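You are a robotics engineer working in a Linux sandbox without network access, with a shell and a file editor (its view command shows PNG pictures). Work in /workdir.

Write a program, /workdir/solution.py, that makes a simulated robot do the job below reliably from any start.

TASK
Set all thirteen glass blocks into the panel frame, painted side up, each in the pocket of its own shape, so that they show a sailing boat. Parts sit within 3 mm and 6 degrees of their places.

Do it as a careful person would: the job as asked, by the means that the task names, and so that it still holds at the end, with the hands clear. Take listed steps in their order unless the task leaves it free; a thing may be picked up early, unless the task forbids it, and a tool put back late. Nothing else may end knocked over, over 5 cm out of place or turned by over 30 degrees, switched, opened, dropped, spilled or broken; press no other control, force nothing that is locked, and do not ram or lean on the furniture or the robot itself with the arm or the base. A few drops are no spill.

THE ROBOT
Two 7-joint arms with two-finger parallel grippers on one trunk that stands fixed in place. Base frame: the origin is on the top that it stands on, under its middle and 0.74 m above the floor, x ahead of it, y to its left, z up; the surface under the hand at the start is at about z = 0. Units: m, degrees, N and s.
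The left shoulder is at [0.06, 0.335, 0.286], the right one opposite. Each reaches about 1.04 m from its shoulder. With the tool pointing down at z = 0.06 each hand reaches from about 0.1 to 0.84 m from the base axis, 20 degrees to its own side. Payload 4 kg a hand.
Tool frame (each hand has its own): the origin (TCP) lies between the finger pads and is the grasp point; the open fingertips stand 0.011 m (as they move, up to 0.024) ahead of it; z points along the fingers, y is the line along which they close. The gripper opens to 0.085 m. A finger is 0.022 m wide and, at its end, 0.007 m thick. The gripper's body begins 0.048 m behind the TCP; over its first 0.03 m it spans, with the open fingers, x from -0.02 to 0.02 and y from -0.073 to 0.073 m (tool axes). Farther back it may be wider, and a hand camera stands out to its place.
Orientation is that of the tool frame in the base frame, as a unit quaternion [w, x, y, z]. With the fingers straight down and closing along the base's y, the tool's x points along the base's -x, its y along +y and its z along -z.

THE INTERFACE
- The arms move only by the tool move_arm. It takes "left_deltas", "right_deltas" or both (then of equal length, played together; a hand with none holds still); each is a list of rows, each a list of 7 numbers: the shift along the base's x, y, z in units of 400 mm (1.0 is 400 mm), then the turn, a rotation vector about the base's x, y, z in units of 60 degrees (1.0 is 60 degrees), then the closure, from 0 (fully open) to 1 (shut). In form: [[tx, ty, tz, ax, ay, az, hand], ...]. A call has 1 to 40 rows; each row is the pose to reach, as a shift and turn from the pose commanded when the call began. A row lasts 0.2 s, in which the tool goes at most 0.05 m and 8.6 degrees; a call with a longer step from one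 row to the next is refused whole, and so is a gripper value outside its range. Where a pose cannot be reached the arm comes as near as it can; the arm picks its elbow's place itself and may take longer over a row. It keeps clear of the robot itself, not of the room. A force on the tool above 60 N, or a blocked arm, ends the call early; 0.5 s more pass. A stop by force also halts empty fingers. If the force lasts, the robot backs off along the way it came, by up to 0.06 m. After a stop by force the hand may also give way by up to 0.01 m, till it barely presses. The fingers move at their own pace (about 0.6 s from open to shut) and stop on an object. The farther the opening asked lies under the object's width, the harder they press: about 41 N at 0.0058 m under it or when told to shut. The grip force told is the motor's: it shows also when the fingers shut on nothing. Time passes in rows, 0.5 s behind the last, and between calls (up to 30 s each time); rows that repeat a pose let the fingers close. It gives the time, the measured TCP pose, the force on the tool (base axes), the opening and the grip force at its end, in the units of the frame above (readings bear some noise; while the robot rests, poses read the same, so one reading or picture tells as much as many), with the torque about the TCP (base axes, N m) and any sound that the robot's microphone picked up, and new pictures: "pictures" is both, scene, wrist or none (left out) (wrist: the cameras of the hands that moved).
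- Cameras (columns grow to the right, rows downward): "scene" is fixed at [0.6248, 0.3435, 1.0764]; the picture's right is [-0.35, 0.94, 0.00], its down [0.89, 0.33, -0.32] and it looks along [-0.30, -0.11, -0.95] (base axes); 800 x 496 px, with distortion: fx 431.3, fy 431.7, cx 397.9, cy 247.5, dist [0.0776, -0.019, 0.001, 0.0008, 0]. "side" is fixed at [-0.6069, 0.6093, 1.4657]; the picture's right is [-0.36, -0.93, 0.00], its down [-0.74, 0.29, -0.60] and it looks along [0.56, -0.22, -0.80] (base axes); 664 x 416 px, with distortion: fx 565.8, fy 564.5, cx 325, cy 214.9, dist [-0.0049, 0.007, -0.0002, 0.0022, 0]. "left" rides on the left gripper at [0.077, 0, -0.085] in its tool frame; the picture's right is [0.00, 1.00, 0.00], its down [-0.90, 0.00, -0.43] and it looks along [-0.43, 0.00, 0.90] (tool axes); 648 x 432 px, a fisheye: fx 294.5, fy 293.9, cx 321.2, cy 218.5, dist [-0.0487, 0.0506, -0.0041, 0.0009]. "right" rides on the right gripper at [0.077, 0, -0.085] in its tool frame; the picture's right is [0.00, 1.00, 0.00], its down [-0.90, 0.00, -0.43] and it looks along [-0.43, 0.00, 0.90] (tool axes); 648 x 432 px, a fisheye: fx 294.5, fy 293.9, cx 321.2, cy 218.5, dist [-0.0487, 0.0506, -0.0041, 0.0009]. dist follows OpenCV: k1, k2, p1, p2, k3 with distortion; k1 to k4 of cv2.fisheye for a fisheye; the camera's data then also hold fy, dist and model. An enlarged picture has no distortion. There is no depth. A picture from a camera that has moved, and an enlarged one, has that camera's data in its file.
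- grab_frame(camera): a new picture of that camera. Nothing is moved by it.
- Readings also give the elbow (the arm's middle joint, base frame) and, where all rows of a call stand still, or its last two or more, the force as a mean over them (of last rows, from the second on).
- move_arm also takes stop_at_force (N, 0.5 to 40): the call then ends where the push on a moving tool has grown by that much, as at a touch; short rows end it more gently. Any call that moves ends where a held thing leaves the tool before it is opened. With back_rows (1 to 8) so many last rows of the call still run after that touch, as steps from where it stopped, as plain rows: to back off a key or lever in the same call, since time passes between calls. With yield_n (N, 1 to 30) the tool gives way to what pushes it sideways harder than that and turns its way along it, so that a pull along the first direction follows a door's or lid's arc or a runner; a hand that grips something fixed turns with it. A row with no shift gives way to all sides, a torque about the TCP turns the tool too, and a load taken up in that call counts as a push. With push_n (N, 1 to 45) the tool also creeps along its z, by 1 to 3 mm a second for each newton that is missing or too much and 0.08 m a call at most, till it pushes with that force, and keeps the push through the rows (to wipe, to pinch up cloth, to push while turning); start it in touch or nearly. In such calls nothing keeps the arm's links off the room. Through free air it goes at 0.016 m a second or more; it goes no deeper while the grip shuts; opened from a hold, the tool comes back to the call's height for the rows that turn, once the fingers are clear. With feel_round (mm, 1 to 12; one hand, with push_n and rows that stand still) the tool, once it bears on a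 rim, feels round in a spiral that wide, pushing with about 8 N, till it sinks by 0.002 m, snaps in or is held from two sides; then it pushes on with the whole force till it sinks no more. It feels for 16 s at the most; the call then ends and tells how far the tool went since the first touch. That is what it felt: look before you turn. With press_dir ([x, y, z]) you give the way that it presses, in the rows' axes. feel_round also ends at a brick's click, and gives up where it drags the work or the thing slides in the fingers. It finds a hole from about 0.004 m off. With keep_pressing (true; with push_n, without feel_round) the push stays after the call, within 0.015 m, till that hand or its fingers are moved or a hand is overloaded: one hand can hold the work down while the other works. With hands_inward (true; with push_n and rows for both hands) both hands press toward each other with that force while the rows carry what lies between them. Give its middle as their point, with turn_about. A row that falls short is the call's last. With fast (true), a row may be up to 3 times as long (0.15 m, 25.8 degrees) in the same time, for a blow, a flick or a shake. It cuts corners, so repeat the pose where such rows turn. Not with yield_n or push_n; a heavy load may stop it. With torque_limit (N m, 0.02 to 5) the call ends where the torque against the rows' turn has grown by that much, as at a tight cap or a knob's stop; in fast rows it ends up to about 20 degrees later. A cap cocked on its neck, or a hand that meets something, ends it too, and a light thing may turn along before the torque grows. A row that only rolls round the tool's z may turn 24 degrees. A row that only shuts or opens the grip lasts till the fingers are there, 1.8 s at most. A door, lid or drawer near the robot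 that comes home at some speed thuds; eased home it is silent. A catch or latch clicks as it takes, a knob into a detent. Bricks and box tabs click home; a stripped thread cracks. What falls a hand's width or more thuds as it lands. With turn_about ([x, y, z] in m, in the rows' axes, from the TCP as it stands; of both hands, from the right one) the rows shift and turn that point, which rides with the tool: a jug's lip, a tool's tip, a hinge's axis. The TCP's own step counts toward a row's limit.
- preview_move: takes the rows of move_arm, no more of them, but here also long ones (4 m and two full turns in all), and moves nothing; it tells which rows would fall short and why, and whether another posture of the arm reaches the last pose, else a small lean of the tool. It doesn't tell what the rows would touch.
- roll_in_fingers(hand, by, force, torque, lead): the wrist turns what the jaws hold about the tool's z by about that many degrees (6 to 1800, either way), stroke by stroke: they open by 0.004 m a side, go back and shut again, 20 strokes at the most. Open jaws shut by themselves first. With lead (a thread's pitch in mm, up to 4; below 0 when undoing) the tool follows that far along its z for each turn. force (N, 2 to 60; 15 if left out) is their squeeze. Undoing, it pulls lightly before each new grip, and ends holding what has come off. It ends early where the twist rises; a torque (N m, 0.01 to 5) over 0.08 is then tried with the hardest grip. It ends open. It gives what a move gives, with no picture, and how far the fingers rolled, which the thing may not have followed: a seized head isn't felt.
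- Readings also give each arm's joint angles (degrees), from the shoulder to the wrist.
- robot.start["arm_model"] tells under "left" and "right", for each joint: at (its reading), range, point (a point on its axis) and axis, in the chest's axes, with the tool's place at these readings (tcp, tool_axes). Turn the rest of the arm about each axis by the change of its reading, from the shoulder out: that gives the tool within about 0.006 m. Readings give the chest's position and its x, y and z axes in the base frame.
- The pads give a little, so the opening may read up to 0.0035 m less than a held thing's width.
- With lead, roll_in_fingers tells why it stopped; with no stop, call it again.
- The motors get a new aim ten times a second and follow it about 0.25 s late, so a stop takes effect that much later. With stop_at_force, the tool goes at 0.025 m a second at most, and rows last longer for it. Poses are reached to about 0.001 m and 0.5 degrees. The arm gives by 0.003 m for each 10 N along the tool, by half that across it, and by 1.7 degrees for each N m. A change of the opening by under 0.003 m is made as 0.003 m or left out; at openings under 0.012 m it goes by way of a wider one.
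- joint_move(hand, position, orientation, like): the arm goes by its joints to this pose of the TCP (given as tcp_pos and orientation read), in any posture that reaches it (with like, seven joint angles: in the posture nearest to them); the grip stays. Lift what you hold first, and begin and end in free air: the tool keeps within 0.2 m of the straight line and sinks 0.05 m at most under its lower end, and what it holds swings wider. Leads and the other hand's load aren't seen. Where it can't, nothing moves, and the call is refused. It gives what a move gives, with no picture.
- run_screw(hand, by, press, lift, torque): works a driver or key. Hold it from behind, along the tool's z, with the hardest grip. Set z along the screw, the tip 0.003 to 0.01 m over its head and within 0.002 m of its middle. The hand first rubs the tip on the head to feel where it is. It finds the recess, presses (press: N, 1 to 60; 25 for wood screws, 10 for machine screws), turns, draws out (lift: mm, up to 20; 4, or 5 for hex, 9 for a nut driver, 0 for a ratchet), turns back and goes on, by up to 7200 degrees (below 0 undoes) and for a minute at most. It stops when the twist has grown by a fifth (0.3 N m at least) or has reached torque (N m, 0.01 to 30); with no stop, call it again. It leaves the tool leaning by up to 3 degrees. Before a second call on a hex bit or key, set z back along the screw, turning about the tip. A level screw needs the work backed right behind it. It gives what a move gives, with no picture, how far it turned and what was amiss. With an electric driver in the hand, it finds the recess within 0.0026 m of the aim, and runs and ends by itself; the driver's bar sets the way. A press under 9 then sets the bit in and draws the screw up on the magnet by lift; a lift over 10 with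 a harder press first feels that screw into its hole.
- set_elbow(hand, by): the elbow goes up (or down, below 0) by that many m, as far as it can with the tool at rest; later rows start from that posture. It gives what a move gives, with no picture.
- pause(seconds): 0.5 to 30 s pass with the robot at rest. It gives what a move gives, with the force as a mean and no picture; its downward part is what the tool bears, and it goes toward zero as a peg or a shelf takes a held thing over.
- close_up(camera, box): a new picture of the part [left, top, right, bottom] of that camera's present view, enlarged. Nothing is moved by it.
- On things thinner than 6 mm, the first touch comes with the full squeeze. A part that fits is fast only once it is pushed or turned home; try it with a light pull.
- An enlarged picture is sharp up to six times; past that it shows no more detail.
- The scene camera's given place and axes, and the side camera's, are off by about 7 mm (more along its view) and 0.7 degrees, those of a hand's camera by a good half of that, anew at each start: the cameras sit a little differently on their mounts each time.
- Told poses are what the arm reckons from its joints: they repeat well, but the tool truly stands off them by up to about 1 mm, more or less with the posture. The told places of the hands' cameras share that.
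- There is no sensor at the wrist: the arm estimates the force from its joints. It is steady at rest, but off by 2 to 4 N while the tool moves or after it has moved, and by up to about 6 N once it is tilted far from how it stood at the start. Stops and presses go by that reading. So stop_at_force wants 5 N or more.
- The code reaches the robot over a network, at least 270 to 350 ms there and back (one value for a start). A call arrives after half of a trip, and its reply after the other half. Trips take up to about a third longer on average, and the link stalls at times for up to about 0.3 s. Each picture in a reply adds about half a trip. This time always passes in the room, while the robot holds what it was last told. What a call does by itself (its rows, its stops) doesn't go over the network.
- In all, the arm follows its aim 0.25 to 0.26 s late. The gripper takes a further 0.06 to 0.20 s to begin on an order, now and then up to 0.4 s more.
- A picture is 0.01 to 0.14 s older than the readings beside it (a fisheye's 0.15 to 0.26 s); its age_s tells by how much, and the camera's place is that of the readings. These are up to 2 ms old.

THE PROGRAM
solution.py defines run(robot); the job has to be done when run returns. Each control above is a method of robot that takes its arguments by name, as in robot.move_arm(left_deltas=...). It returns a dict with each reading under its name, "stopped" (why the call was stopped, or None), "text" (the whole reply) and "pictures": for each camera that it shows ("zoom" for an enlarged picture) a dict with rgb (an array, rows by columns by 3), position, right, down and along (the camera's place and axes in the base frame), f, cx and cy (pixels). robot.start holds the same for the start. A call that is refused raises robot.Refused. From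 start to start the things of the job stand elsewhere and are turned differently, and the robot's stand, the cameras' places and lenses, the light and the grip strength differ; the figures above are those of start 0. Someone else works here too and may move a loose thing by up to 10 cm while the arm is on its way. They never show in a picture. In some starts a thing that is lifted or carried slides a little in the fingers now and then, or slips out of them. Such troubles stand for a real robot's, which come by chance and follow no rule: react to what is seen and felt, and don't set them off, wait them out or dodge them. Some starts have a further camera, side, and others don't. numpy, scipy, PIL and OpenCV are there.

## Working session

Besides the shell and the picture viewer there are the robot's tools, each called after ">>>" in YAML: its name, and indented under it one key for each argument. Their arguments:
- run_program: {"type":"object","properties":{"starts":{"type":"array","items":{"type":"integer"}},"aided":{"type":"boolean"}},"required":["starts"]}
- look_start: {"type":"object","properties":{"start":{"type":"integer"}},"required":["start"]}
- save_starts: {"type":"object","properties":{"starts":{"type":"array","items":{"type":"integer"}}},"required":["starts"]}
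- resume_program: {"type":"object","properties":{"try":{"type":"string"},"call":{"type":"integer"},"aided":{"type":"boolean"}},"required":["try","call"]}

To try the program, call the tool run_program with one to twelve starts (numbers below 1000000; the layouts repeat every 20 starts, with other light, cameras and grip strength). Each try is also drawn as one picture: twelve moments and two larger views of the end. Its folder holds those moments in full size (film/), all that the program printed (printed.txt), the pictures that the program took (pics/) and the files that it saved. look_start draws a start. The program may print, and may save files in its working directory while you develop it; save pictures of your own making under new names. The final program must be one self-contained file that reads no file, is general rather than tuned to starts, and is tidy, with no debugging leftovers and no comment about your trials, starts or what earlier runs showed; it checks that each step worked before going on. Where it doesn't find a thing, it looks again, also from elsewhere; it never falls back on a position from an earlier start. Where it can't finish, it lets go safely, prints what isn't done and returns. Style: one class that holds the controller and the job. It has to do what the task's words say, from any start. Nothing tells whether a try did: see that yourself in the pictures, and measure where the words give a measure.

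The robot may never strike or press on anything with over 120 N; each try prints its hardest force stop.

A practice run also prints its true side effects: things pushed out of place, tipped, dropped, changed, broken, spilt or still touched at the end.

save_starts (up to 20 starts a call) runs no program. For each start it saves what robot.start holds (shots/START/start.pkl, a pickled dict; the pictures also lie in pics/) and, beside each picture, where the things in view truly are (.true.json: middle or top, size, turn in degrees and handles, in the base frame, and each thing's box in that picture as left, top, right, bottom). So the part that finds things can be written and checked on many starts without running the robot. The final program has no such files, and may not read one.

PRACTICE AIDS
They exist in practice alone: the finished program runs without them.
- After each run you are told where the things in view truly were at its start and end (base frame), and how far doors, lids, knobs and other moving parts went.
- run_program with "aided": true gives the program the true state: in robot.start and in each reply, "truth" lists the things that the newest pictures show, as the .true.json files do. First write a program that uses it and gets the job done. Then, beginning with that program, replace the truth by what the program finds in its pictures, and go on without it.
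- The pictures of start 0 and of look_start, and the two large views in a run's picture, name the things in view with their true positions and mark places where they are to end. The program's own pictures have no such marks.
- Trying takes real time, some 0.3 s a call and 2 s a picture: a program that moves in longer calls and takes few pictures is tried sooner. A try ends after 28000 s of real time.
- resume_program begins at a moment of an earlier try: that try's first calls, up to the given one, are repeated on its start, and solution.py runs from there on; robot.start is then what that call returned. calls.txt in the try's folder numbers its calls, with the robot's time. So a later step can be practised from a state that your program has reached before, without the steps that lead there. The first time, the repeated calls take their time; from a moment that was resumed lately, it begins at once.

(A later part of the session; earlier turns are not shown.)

View /tmp/m0.png

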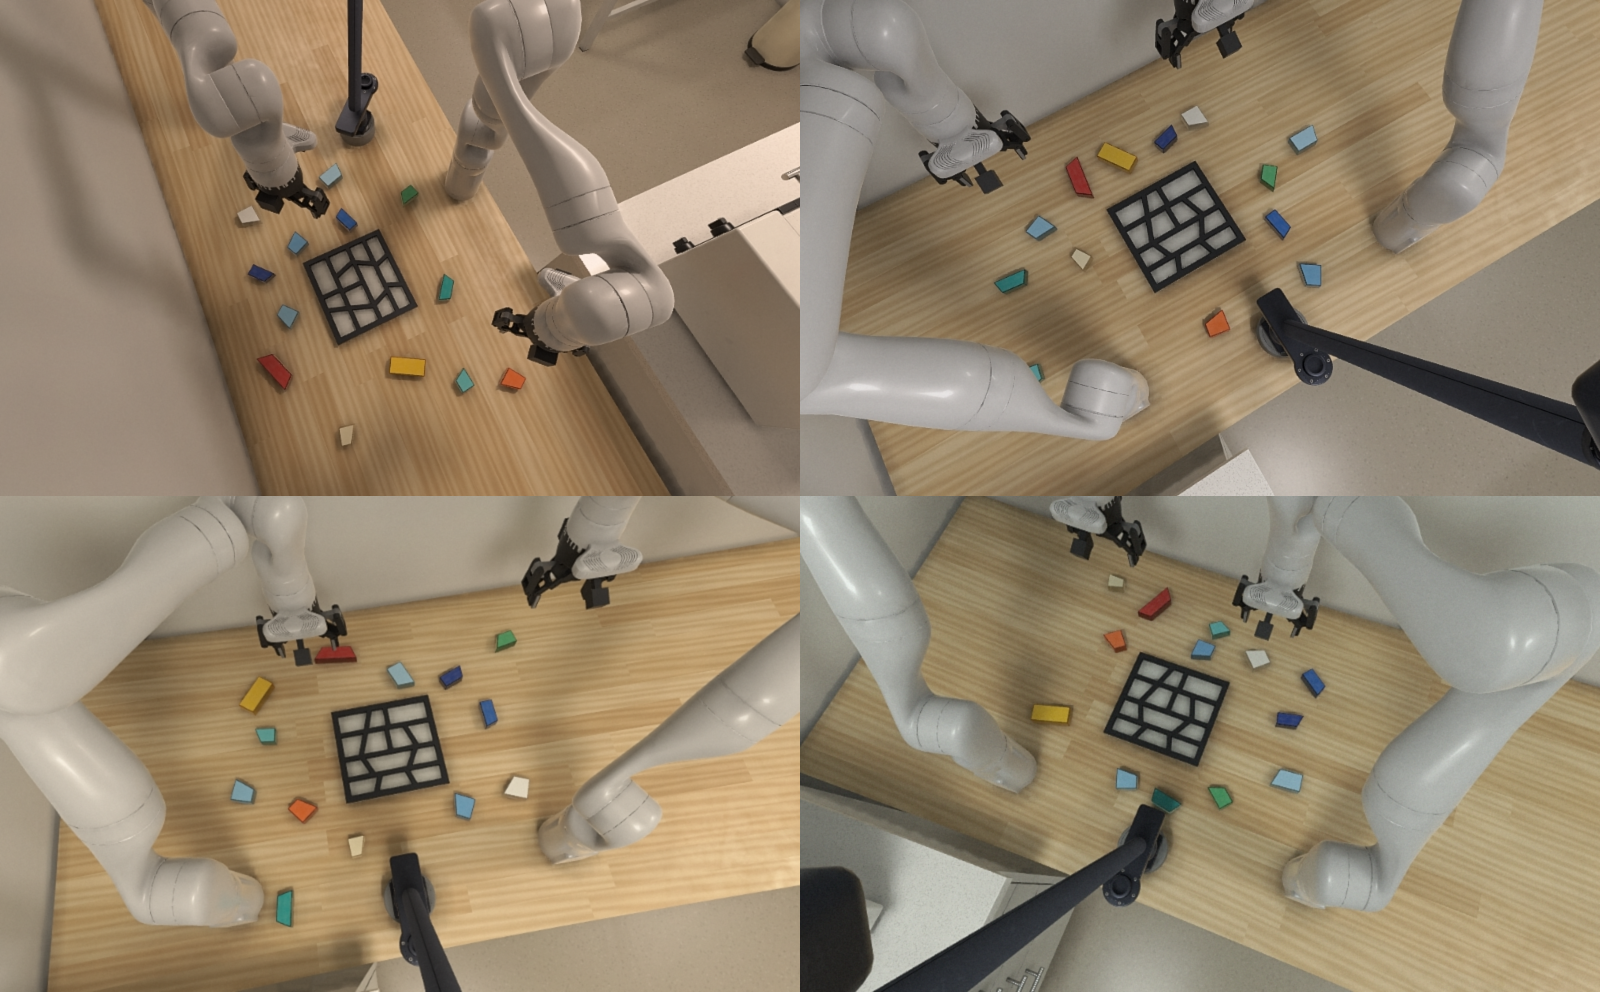

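View /tmp/m4.png

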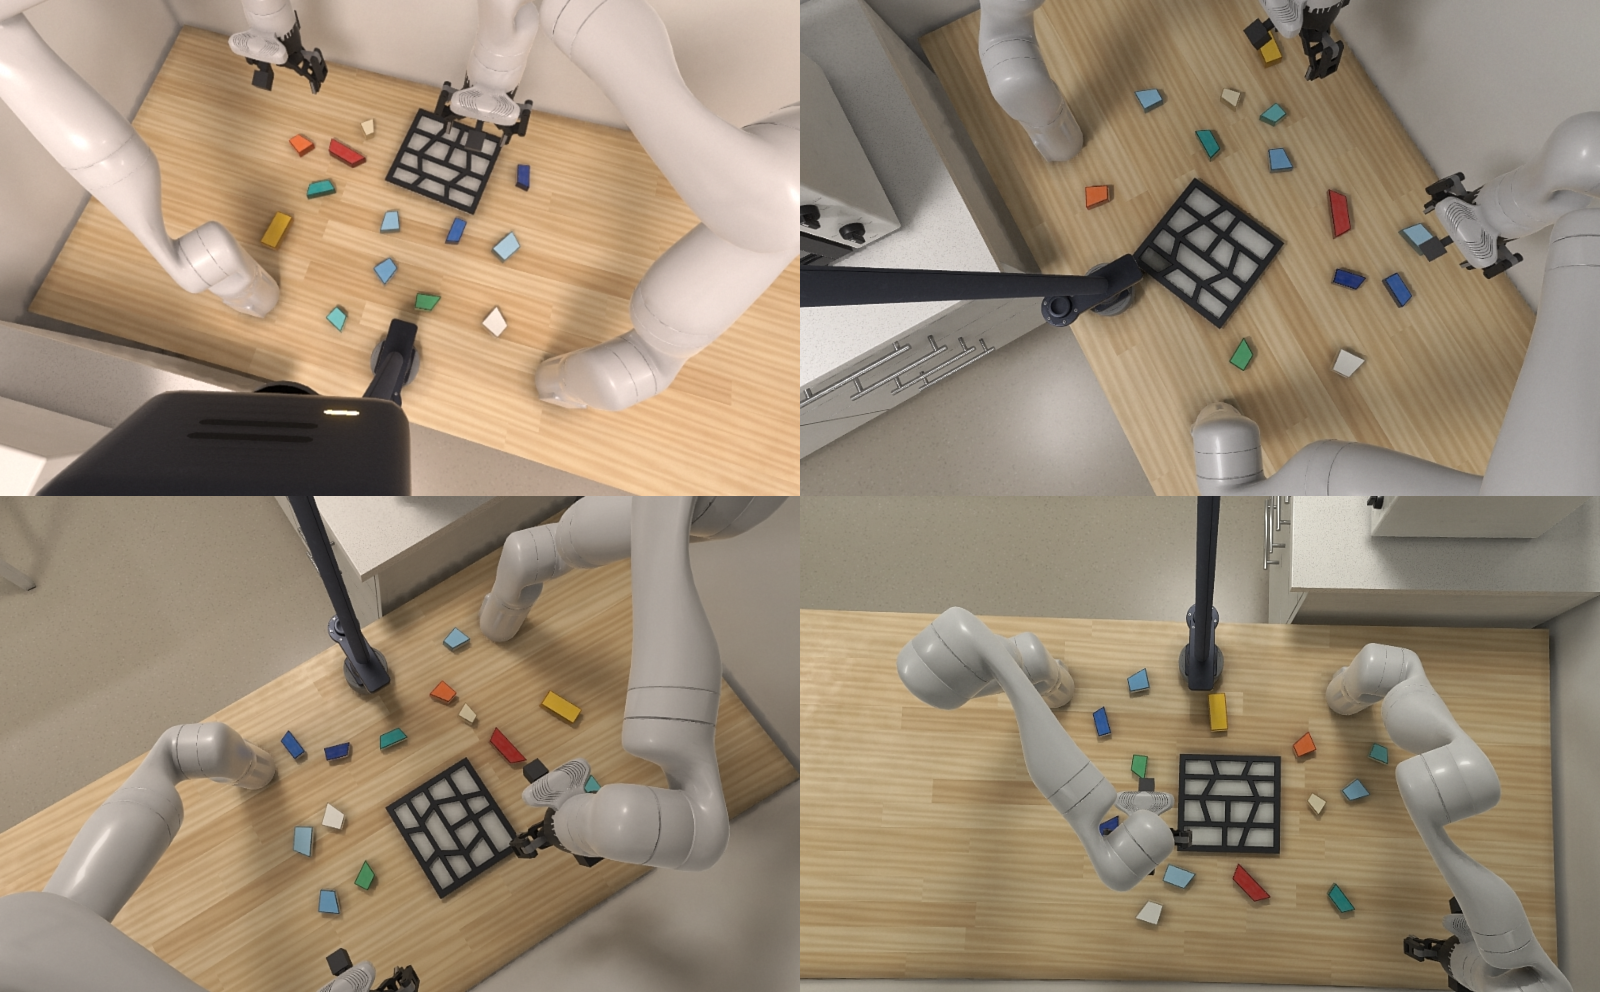

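View /tmp/m8.png

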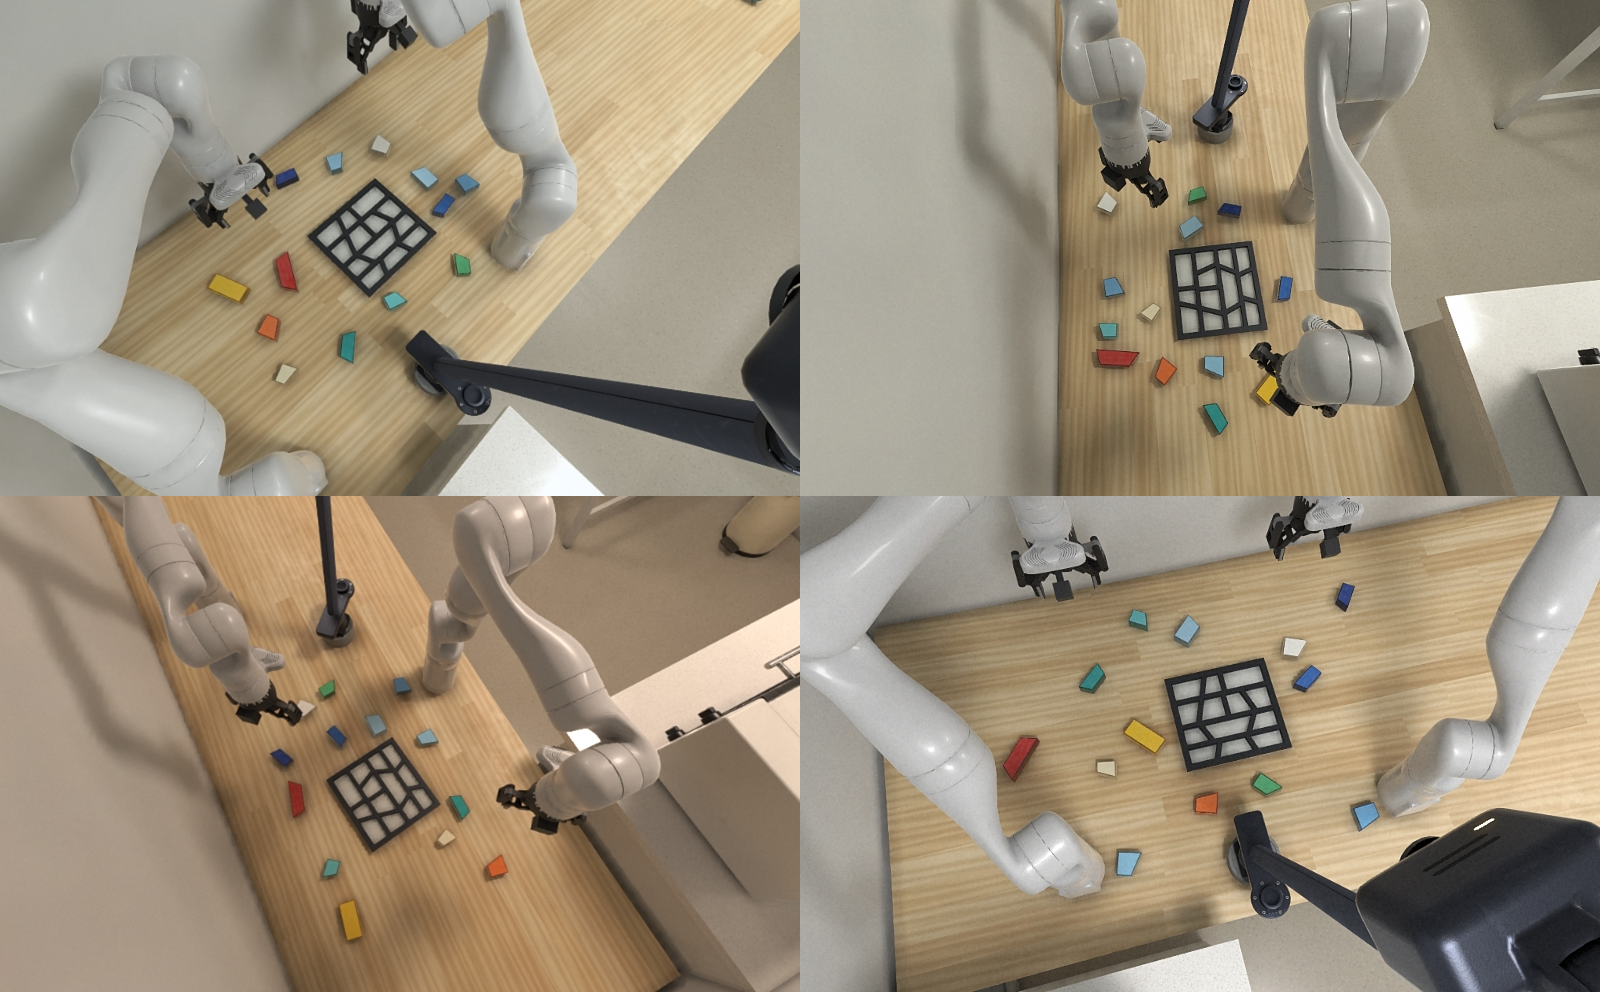

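View /tmp/m12.png

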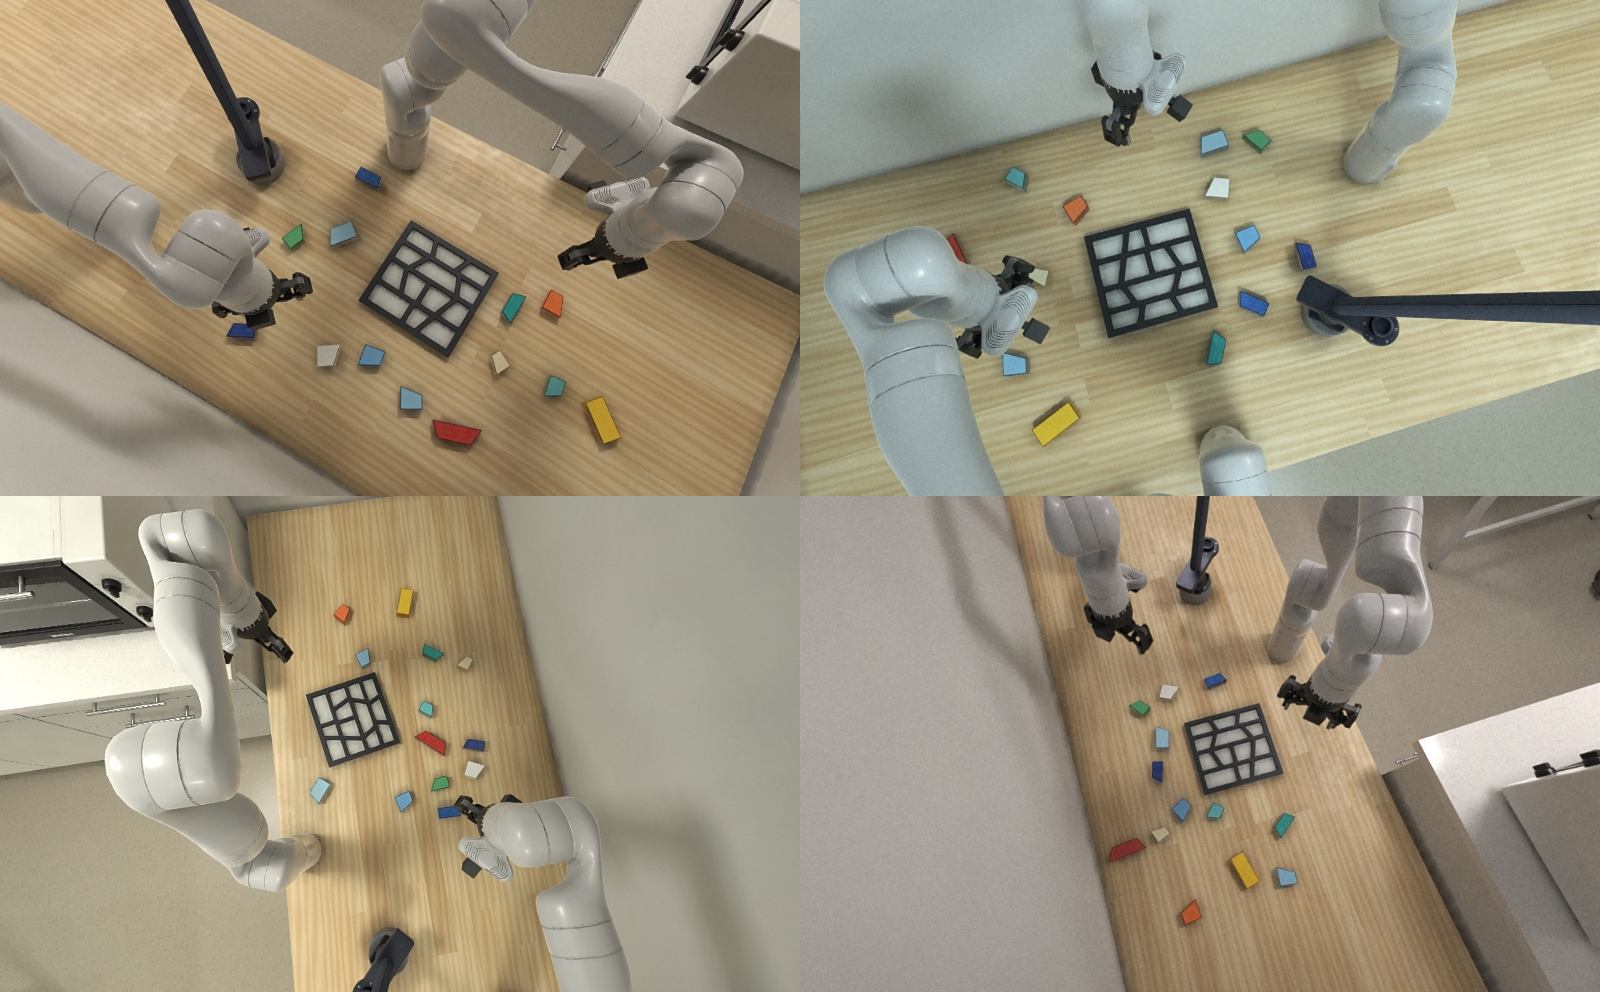

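View /tmp/m16.png

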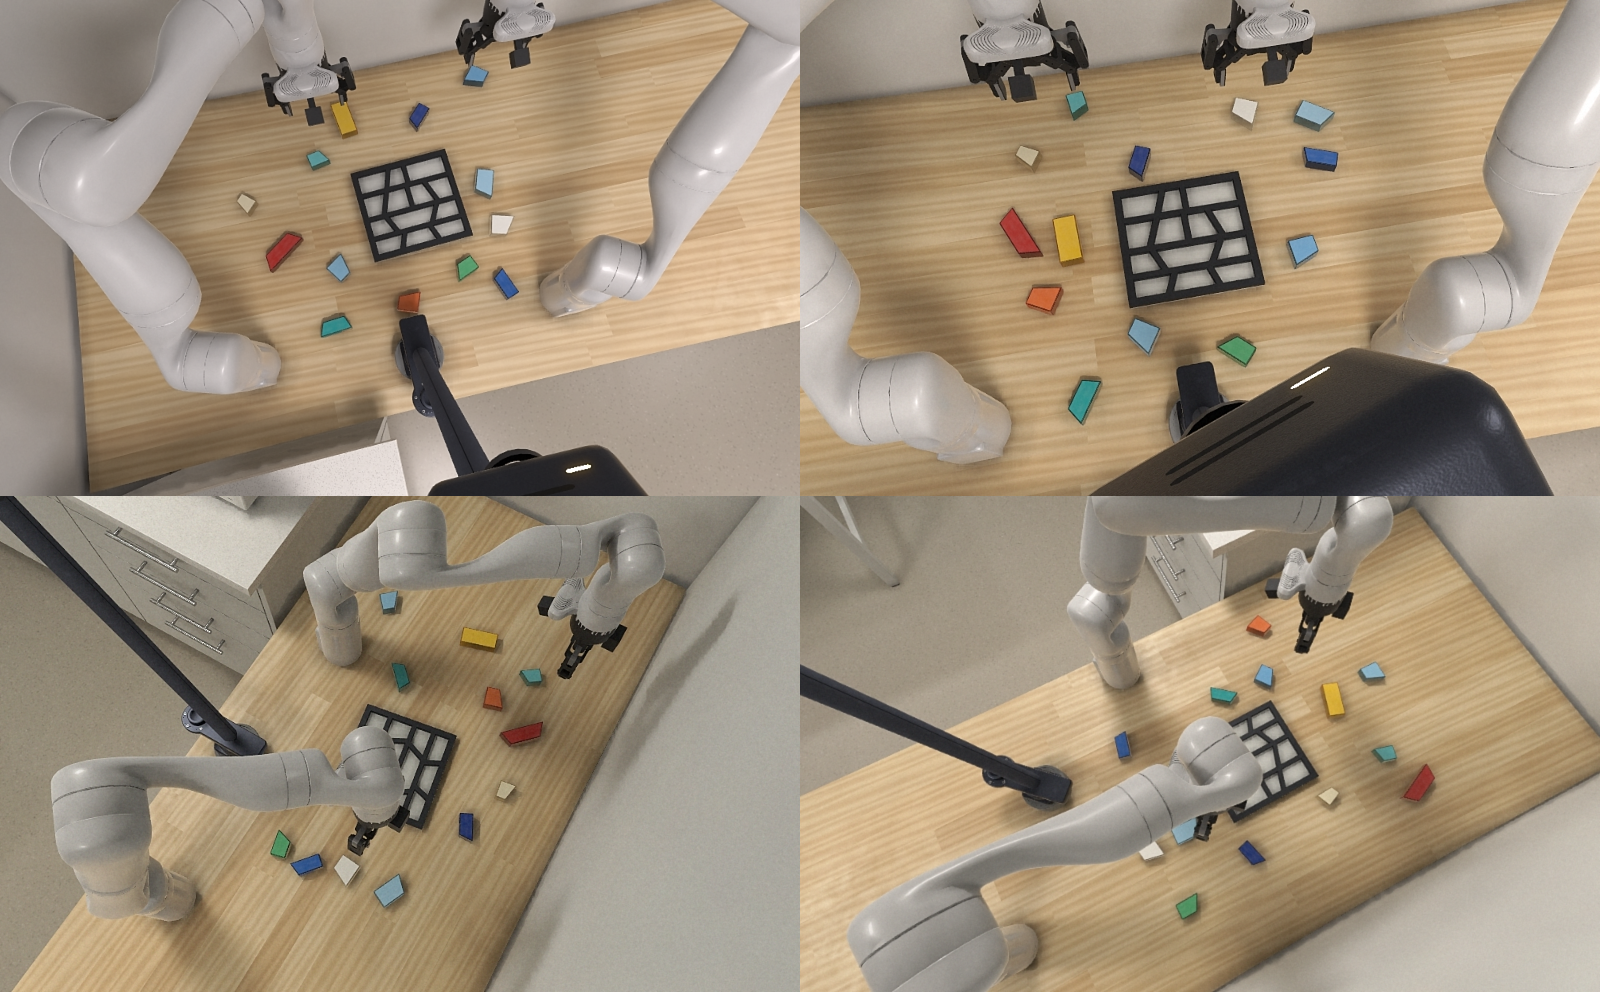

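>>> look_start:
  start: 17

```text
time_s: 0.0
left_tcp_pos: [0.4364, 0.1441, 0.3018]
left_orientation: [0.001, 0.0, 1.0, -0.001]
left_contact_force: [0.0, 0.0, 0.0]
left_moment: [0.0, 0.0, 0.0]
left_width: 0.0852
left_grip_force: 0.0
left_joint angles: [2.8, 18.9, -32.2, 87.9, 10.2, 76.1, 144.0]
left_elbow: [0.193, 0.33, 0.6852]
right_tcp_pos: [0.4339, -0.1519, 0.2653]
right_orientation: [0.0, 0.0, 1.0, 0.0]
right_contact_force: [0.0, 0.0, 0.0]
right_moment: [0.0, 0.0, 0.0]
right_width: 0.0852
right_grip_force: 0.0
right_joint angles: [-1.3, 20.7, -36.8, 93.6, 13.1, 70.1, 141.8]
right_elbow: [0.2051, -0.3399, 0.6809]
chest position: [-0.0002, -0.0, 0.286]
chest axes: [[1.0, 0.0, 0.0], [0.0, 1.0, 0.0], [0.0, 0.0, 1.0]]
pictures: runs/002_start17/pics/000_scene.png, runs/002_start17/pics/000_right.png, runs/002_start17/pics/000_left.png, runs/002_start17/pics/000_side.png
```

```bash
cd /workdir; cat > solution.py <<'EOF'
import numpy as np, pickle, time
from scipy.spatial.transform import Rotation as Rot
def run(robot):
    st = robot.start
    print(st.get('truth'))
    log=[]
    cur={h:(np.array(st[h+'_tcp_pos']), Rot.from_quat(np.roll(st[h+'_orientation'],-1))) for h in ('left','right')}
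    def go(h,p,R,grip=0,pic='wrist'):
        p0,R0=cur[h]
        d=np.array(p)-p0; rv=(R*R0.inv()).as_rotvec()
        n=int(max(np.linalg.norm(d)/0.04,np.degrees(np.linalg.norm(rv))/8))+1
        rows=[[*(d*(i+1)/n/0.4),*(np.degrees(rv)*(i+1)/n/60),grip] for i in range(n)]
        rows+=[rows[-1]]*2
        r=robot.move_arm(**{h+'_deltas':[[float(x) for x in q] for q in rows]},pictures=pic)
        cur[h]=(np.array(p),R)
        print(r['text']); log.append(r)
        return r
    down=Rot.from_quat([0,1,0,0])
    tilt=Rot.from_euler('y',25.5,degrees=True)*down
    r=go('left',[0.35,0.3,0.3],down)
    r=go('right',[0.31,-0.03,0.16],tilt)
    z=robot.close_up(camera='right',box=[162,108,486,324]); log.append(z); print(z['text'])
    z=robot.close_up(camera='right',box=[270,180,378,252]); log.append(z)
    r=go('right',[0.33,-0.03,0.10],tilt)
    z=robot.close_up(camera='right',box=[162,108,486,324]); log.append(z)
    r=go('right',[0.31,-0.03,0.08],down)
    z=robot.close_up(camera='right',box=[162,108,486,324]); log.append(z)
    r=go('right',[0.45,-0.25,0.08],down)
    z=robot.close_up(camera='right',box=[162,108,486,324]); log.append(z)
    for g in (0.3,0.5,0.7,1.0):
        r=go('right',[0.45,-0.25,0.08],down,g)
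    r=go('right',[0.35,-0.35,0.3],down,0,'both')
    z=robot.close_up(camera='scene',box=[300,150,500,320]); log.append(z)
    pickle.dump(log,open('log.pkl','wb'))
EOF
```

```text
(no output)
```

>>> run_program:
  starts: [17]
  aided: true

```text
start 17: the program ran to its end; ended at 26 s after 16 calls; force stops 0; side effects: none; picture: runs/003_start17/film.png
truly, at the start (base frame, m): panel frame middle [0.31, -0.03, 0.008], turned -90.0 degrees; blue glass block middle [0.466, 0.028, 0.011], turned 156.0 degrees; teal glass block middle [0.071, 0.172, 0.011], turned -33.0 degrees; blue glass block middle [0.416, -0.29, 0.011], turned -111.0 degrees; teal glass block middle [0.607, 0.121, 0.011], turned -171.0 degrees; red glass block middle [0.361, 0.248, 0.011], turned -156.0 degrees; green glass block middle [0.105, -0.074, 0.011], turned -133.0 degrees; blue glass block middle [0.15, 0.07, 0.011], turned 147.0 degrees; white glass block middle [0.534, -0.177, 0.011], turned -25.0 degrees; orange glass block middle [0.246, 0.216, 0.011], turned -29.0 degrees; blue glass block middle [0.247, -0.22, 0.011], turned 5.0 degrees; blue glass block middle [0.504, -0.303, 0.011], turned -126.0 degrees; cream glass block middle [0.51, 0.223, 0.011], turned -30.0 degrees; yellow glass block middle [0.339, 0.168, 0.011], turned -177.0 degrees
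truly, at the end (base frame, m): panel frame middle [0.31, -0.03, 0.008], turned -90.0 degrees; blue glass block middle [0.466, 0.028, 0.011], turned 156.0 degrees; teal glass block middle [0.071, 0.172, 0.011], turned -33.0 degrees; blue glass block middle [0.416, -0.29, 0.011], turned -111.0 degrees; teal glass block middle [0.607, 0.121, 0.011], turned -171.0 degrees; red glass block middle [0.361, 0.248, 0.011], turned -156.0 degrees; green glass block middle [0.105, -0.074, 0.011], turned -133.0 degrees; blue glass block middle [0.15, 0.07, 0.011], turned 147.0 degrees; white glass block middle [0.534, -0.177, 0.011], turned -25.0 degrees; orange glass block middle [0.246, 0.216, 0.011], turned -29.0 degrees; blue glass block middle [0.247, -0.22, 0.011], turned 5.0 degrees; blue glass block middle [0.504, -0.303, 0.011], turned -126.0 degrees; cream glass block middle [0.51, 0.223, 0.011], turned -30.0 degrees; yellow glass block middle [0.339, 0.168, 0.011], turned -177.0 degrees
eft_orientation: [0.001, 0.0, 1.0, 0.0]
left_contact_force: [-0.2, -0.1, -0.1]
left_mean force: [-0.24, -0.12, -0.06]
left_moment: [-0.05, -0.04, -0.18]
left_width: 0.0852
left_grip_force: 0.0
left_joint angles: [-19.6, -0.5, -24.9, 108.4, -0.2, 71.9, 174.9]
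left_elbow: [0.0518, 0.3339, 0.707]
right_tcp_pos: [0.45, -0.2499, 0.08]
right_orientation: [0.001, -0.001, 1.0, -0.001]
right_contact_force: [1.2, 0.3, 0.3]
right_mean force: [1.18, 0.3, 0.28]
right_moment: [0.2, 0.32, 0.11]
right_width: 0.0252
right_grip_force: 0.1
right_joint angles: [-8.5, 34.6, -28.4, 113.0, 26.0, 38.5, 143.8]
right_elbow: [0.2931, -0.371, 0.6339]
right joints allow a turn about the tool's z of: [360.0, -70.0]
chest position: [-0.0002, -0.0, 0.286]
chest axes: [[1.0, 0.0, 0.0], [0.0, 1.0, 0.0], [0.0, 0.0, 1.0]]
time_s: 21.4
left_tcp_pos: [0.3499, 0.2997, 0.3003]
left_orientation: [0.001, 0.0, 1.0, 0.0]
left_contact_force: [-0.2, -0.1, -0.1]
left_mean force: [-0.24, -0.16, -0.07]
left_moment: [-0.03, -0.05, -0.16]
left_width: 0.0852
left_grip_force: 0.1
left_joint angles: [-19.6, -0.5, -24.9, 108.4, -0.2, 71.9, 174.9]
left_elbow: [0.0518, 0.3339, 0.707]
right_tcp_pos: [0.45, -0.2499, 0.08]
right_orientation: [0.001, -0.001, 1.0, -0.001]
right_contact_force: [1.2, 0.3, 0.3]
right_mean force: [1.17, 0.31, 0.3]
right_moment: [0.19, 0.34, 0.07]
right_width: 0.0
right_grip_force: 30.8
right_joint angles: [-8.5, 34.6, -28.4, 113.0, 26.0, 38.5, 143.8]
right_elbow: [0.2931, -0.371, 0.6339]
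right joints allow a turn about the tool's z of: [360.0, -70.0]
chest position: [-0.0002, -0.0, 0.286]
chest axes: [[1.0, 0.0, 0.0], [0.0, 1.0, 0.0], [0.0, 0.0, 1.0]]
time_s: 25.1
left_tcp_pos: [0.3499, 0.2997, 0.3003]
left_orientation: [0.001, 0.0, 1.0, 0.0]
left_contact_force: [-0.3, -0.1, 0.0]
left_mean force: [-0.34, -0.14, -0.01]
left_moment: [-0.04, -0.06, -0.18]
left_width: 0.0852
left_grip_force: 0.1
left_joint angles: [-19.6, -0.5, -24.9, 108.4, -0.2, 71.9, 174.9]
left_elbow: [0.0518, 0.3339, 0.707]
right_tcp_pos: [0.35, -0.3501, 0.3003]
right_orientation: [0.0, -0.001, 1.0, -0.002]
right_contact_force: [0.6, 1.5, 1.0]
right_mean force: [0.62, 1.55, 1.46]
right_moment: [0.04, 0.14, -0.07]
right_width: 0.0852
right_grip_force: 0.1
right_joint angles: [-86.6, 7.8, -88.9, 107.6, 8.3, 72.5, 175.2]
right_elbow: [0.051, -0.3811, 0.7041]
right joints allow a turn about the tool's z of: [360.0, -70.0]
chest position: [-0.0002, -0.0, 0.286]
chest axes: [[1.0, 0.0, 0.0], [0.0, 1.0, 0.0], [0.0, 0.0, 1.0]]
```

```bash
cd /workdir; ls -R runs | head -80; cat runs/003_start17/calls.txt; head -c 5000 runs/003_start17/printed.txt | tail -c 2500; cat runs/003_start17/pics/*zoom*.json | head -c 1500
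```

```text
runs:
002_start17
003_start17

runs/002_start17:
pics

runs/002_start17/pics:
000_left.json
000_left.png
000_right.json
000_right.png
000_scene.json
000_scene.png
000_side.json
000_side.png

runs/003_start17:
calls.txt
film
film.png
log.pkl
pics
printed.txt
solution.py

runs/003_start17/film:
00_0s.png
01_5s.png
02_5s.png
03_11s.png
04_11s.png
05_16s.png
06_16s.png
07_21s.png
08_21s.png
09_25s.png
10_25s.png
11_26s.png

runs/003_start17/pics:
000_left.json
000_left.png
000_right.json
000_right.png
000_scene.json
000_scene.png
000_side.json
000_side.png
001_left.json
001_left.png
002_right.json
002_right.png
003_zoom.json
003_zoom.png
005_zoom.json
005_zoom.png
006_right.json
006_right.png
007_zoom.json
007_zoom.png
008_right.json
008_right.png
009_zoom.json
009_zoom.png
011_right.json
011_right.png
012_zoom.json
012_zoom.png
013_right.json
013_right.png
015_right.json
015_right.png
016_right.json
016_right.png
017_right.json
017_right.png
019_right.json
019_right.png
019_scene.json
1 2.1 s move_arm
2 4.7 s move_arm
3 5.1 s close_up
4 5.6 s close_up
5 7.4 s move_arm
6 7.9 s close_up
7 10.1 s move_arm
8 10.6 s close_up
9 13.4 s move_arm
10 13.8 s close_up
11 15.8 s move_arm
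12 17.8 s move_arm
13 19.6 s move_arm
14 21.4 s move_arm
15 25.1 s move_arm
16 25.7 s close_up
tact_force: [0.2, 0.1, -0.3]
right_mean force: [0.23, 0.06, -0.38]
right_moment: [-0.02, 0.04, 0.0]
right_width: 0.0852
right_grip_force: 0.1
right_joint angles: [-1.3, 20.7, -36.8, 93.6, 13.1, 70.1, 141.8]
right_elbow: [0.2051, -0.3399, 0.6809]
left joints allow a turn about the tool's z of: [0.0, -350.0]
chest position: [-0.0002, -0.0, 0.286]
chest axes: [[1.0, 0.0, 0.0], [0.0, 1.0, 0.0], [0.0, 0.0, 1.0]]
time_s: 4.7
left_tcp_pos: [0.3499, 0.2997, 0.3003]
left_orientation: [0.001, 0.0, 1.0, 0.0]
left_contact_force: [-0.3, -0.1, 0.1]
left_mean force: [-0.32, -0.09, 0.02]
left_moment: [-0.04, -0.05, -0.17]
left_width: 0.0852
left_grip_force: 0.0
left_joint angles: [-19.6, -0.5, -24.9, 108.4, -0.2, 71.9, 174.9]
left_elbow: [0.0518, 0.3339, 0.707]
right_tcp_pos: [0.3095, -0.0303, 0.1601]
right_orientation: [-0.222, 0.0, 0.975, -0.001]
right_contact_force: [1.0, -0.1, 0.7]
right_mean force: [1.36, 0.35, 0.1]
right_moment: [0.28, 0.07, -0.09]
right_width: 0.0852
right_grip_force: 0.1
right_joint angles: [14.3, 41.0, -38.9, 92.3, 5.4, 71.4, 128.0]
right_elbow: [0.326, -0.2691, 0.606]
right joints allow a turn about the tool's z of: [360.0, -100.0]
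chest position: [-0.0002, -0.0, 0.286]
chest axes: [[1.0, 0.0, 0.0], [0.0, 1.0, 0.0], [0.0, 0.0, 1.0]]
1.67 times; it has an f, cx and cy of its own
time_s: 7.4
left_tcp_pos: [0.3499, 0.2997, 0.3003]
left_orientation: [0.001, 0.0, 1.0, 0.0]
left_contact_force: [-0.3, -0.1, 0.1]
left_mean force: [-0.29, -0.1, 0.07]
left_moment: [-0.04, -0.04, -0.16]
left_width: 0.0852
left_grip_force: 0.0
left_joint angles: [-19.6, -0.5, -24.9, 108.4, -0.2, 71.9, 174.9]
left_elbow: [0.0518, 0.3339, 0.707]
right_tcp_pos: [0.3296, -0.0302, 0.1]
right_orientation: [-0.222, 0.001, 0.975, 0.0]
right_contact_force: [2.0, -0.9, 0.4]
right_mean force: [2.38, -0.85, -0.21]
right_moment: [0.49, 0.2, -0.05]
right_width: 0.0852
right_grip_force: 0.0
right_joint angles: [14.9, 47.8, -36.6, 92.2, 9.0, 65.6, 129.1]
right_elbow: [0.3601, -0.2572, 0.5708]
right joints allow a turn about the tool's z of: [360.0, -100.0]
chest position: [-0.0002, -0.0, 0.286]
chest axes: [[1.0, 0.0, 0.0], [0.0, 1.0, 0.0], [0.0, 0.0, 1.0]]
time_s: 10.1
left_tcp_pos: [0.3498, 0.2997, 0.3002]
left_orientation: [0.001, 0.0, 1.0, 0.0]
left_contact_force: [-0.3, -0.2, -0.1]
left_mean force: [-0.24, -0.14, -0.05]
left_moment: [-0.02, -0.03, -0.17]
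left_width: 0.0852
left_grip_force: 0.1
left_joint angles: [-19.6, -0.5, -24.9, 108.4, -0.2, 71.9, 174.9]
left_elbow: [0.0518, 0.333{"position": [0.2772, -0.03, 0.2695], "right": [-0.0005, 1.0, -0.0001], "down": [1.0, 0.0005, 0.0004], "along": [0.0004, -0.0001, -1.0], "f": 490.9, "cx": 316.7, "cy": 329.4, "age_s": 0.196}{"position": [0.2773, -0.03, 0.2696], "right": [-0.0006, 1.0, -0.0001], "down": [1.0, 0.0006, 0.0006], "along": [0.0006, -0.0001, -1.0], "f": 1732.9, "cx": 306.4, "cy": 339.0, "age_s": 0.185}{"position": [0.2971, -0.0299, 0.2092], "right": [-0.0007, 1.0, -0.0005], "down": [1.0, 0.0007, 0.0003], "along": [0.0003, -0.0005, -1.0], "f": 490.9, "cx": 316.7, "cy": 329.4, "age_s": 0.187}{"position": [0.2334, -0.0295, 0.1645], "right": [-0.0003, 1.0, -0.0027], "down": [0.9037, 0.0015, 0.4283], "along": [0.4283, -0.0024, -0.9037], "f": 490.9, "cx": 316.7, "cy": 329.4, "age_s": 0.199}{"position": [0.3734, -0.2497, 0.1643], "right": [-0.0027, 1.0, -0.0019], "down": [0.9012, 0.0032, 0.4335], "along": [0.4335, -0.0006, -0.9012], "f": 490.9, "cx": 316.7, "cy": 329.4, "age_s": 0.176}{"position": [-0.1172, 0.0266, 1.0078], "right": [-0.1811, -0.9835, 0.0], "down": [-0.9085, 0.1673, -0.3828], "along": [0.3765, -0.0693, -0.9238], "f": 1861.8, "cx": 393.8, "cy": 286.1, "age_s": 0.104}
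```

View /workdir/runs/003_start17/film.png

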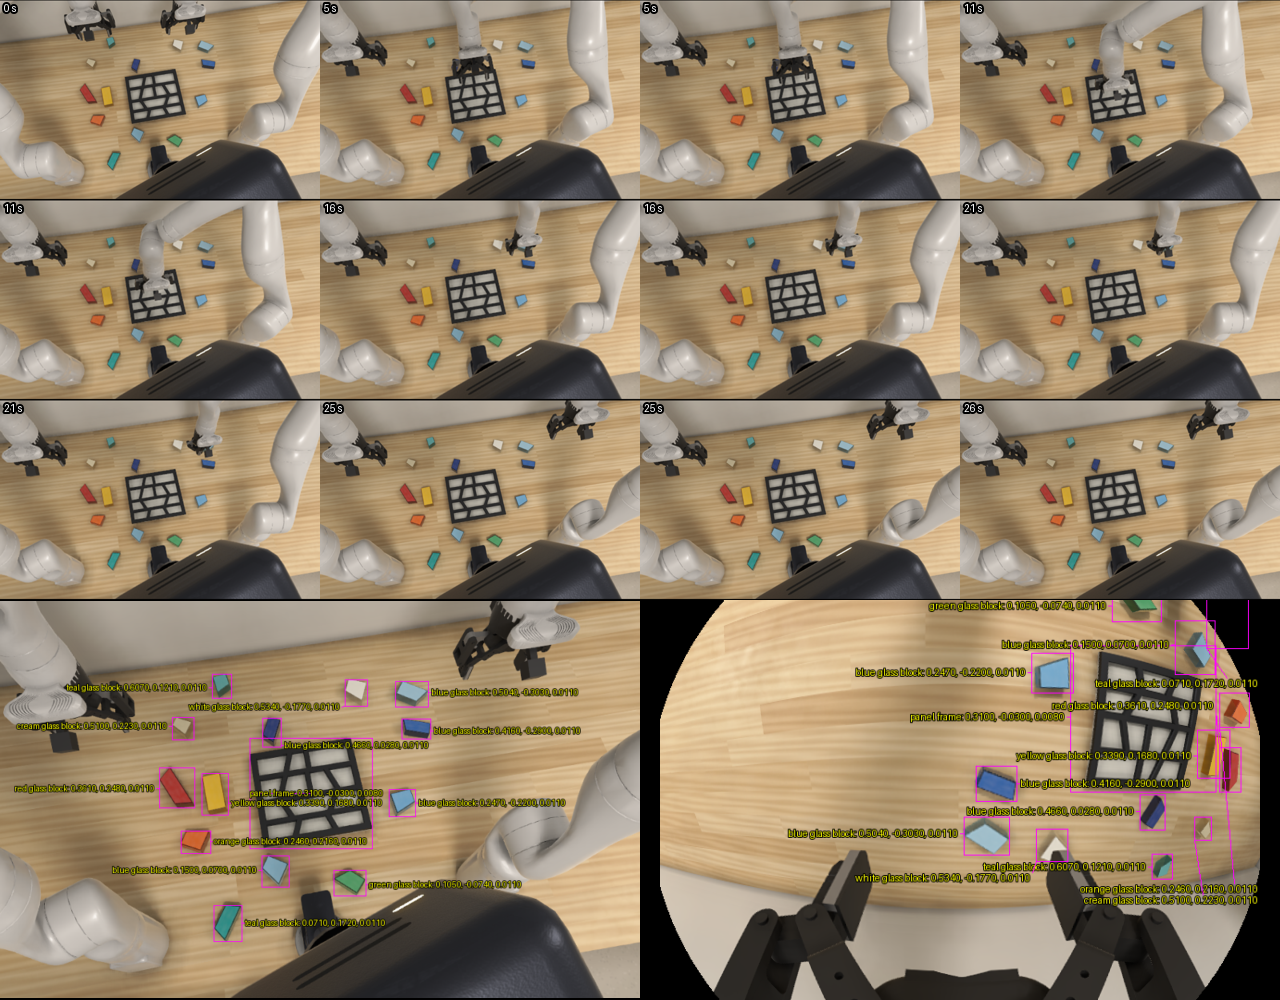

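View /workdir/runs/002_start17/pics/000_scene.png

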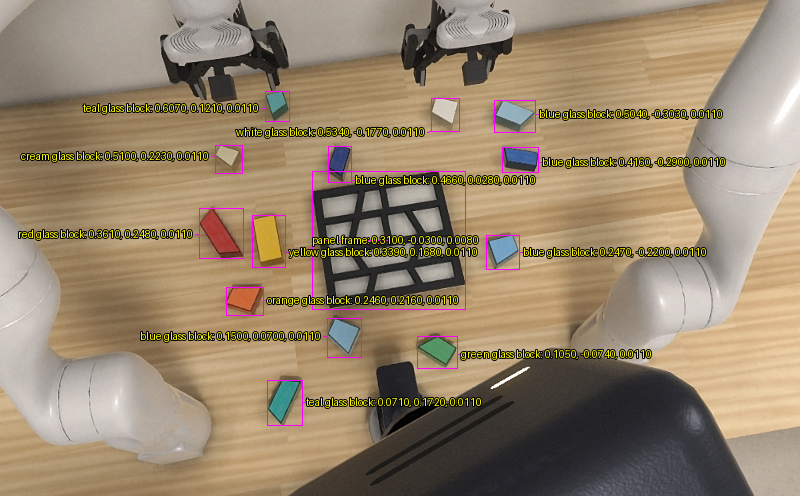

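```bash
cd /workdir/runs/003_start17/pics; python3 -c "
import cv2,numpy as np,glob
for f in sorted(glob.glob('*.png')): print(f,cv2.imread(f).shape)
"
```

```text
000_left.png (432, 648, 3)
000_right.png (432, 648, 3)
000_scene.png (496, 800, 3)
000_side.png (416, 664, 3)
001_left.png (432, 648, 3)
002_right.png (432, 648, 3)
003_zoom.png (648, 648, 3)
005_zoom.png (648, 648, 3)
006_right.png (432, 648, 3)
007_zoom.png (648, 648, 3)
008_right.png (432, 648, 3)
009_zoom.png (648, 648, 3)
011_right.png (432, 648, 3)
012_zoom.png (648, 648, 3)
013_right.png (432, 648, 3)
015_right.png (432, 648, 3)
016_right.png (432, 648, 3)
017_right.png (432, 648, 3)
019_right.png (432, 648, 3)
019_scene.png (496, 800, 3)
020_zoom.png (499, 800, 3)
```

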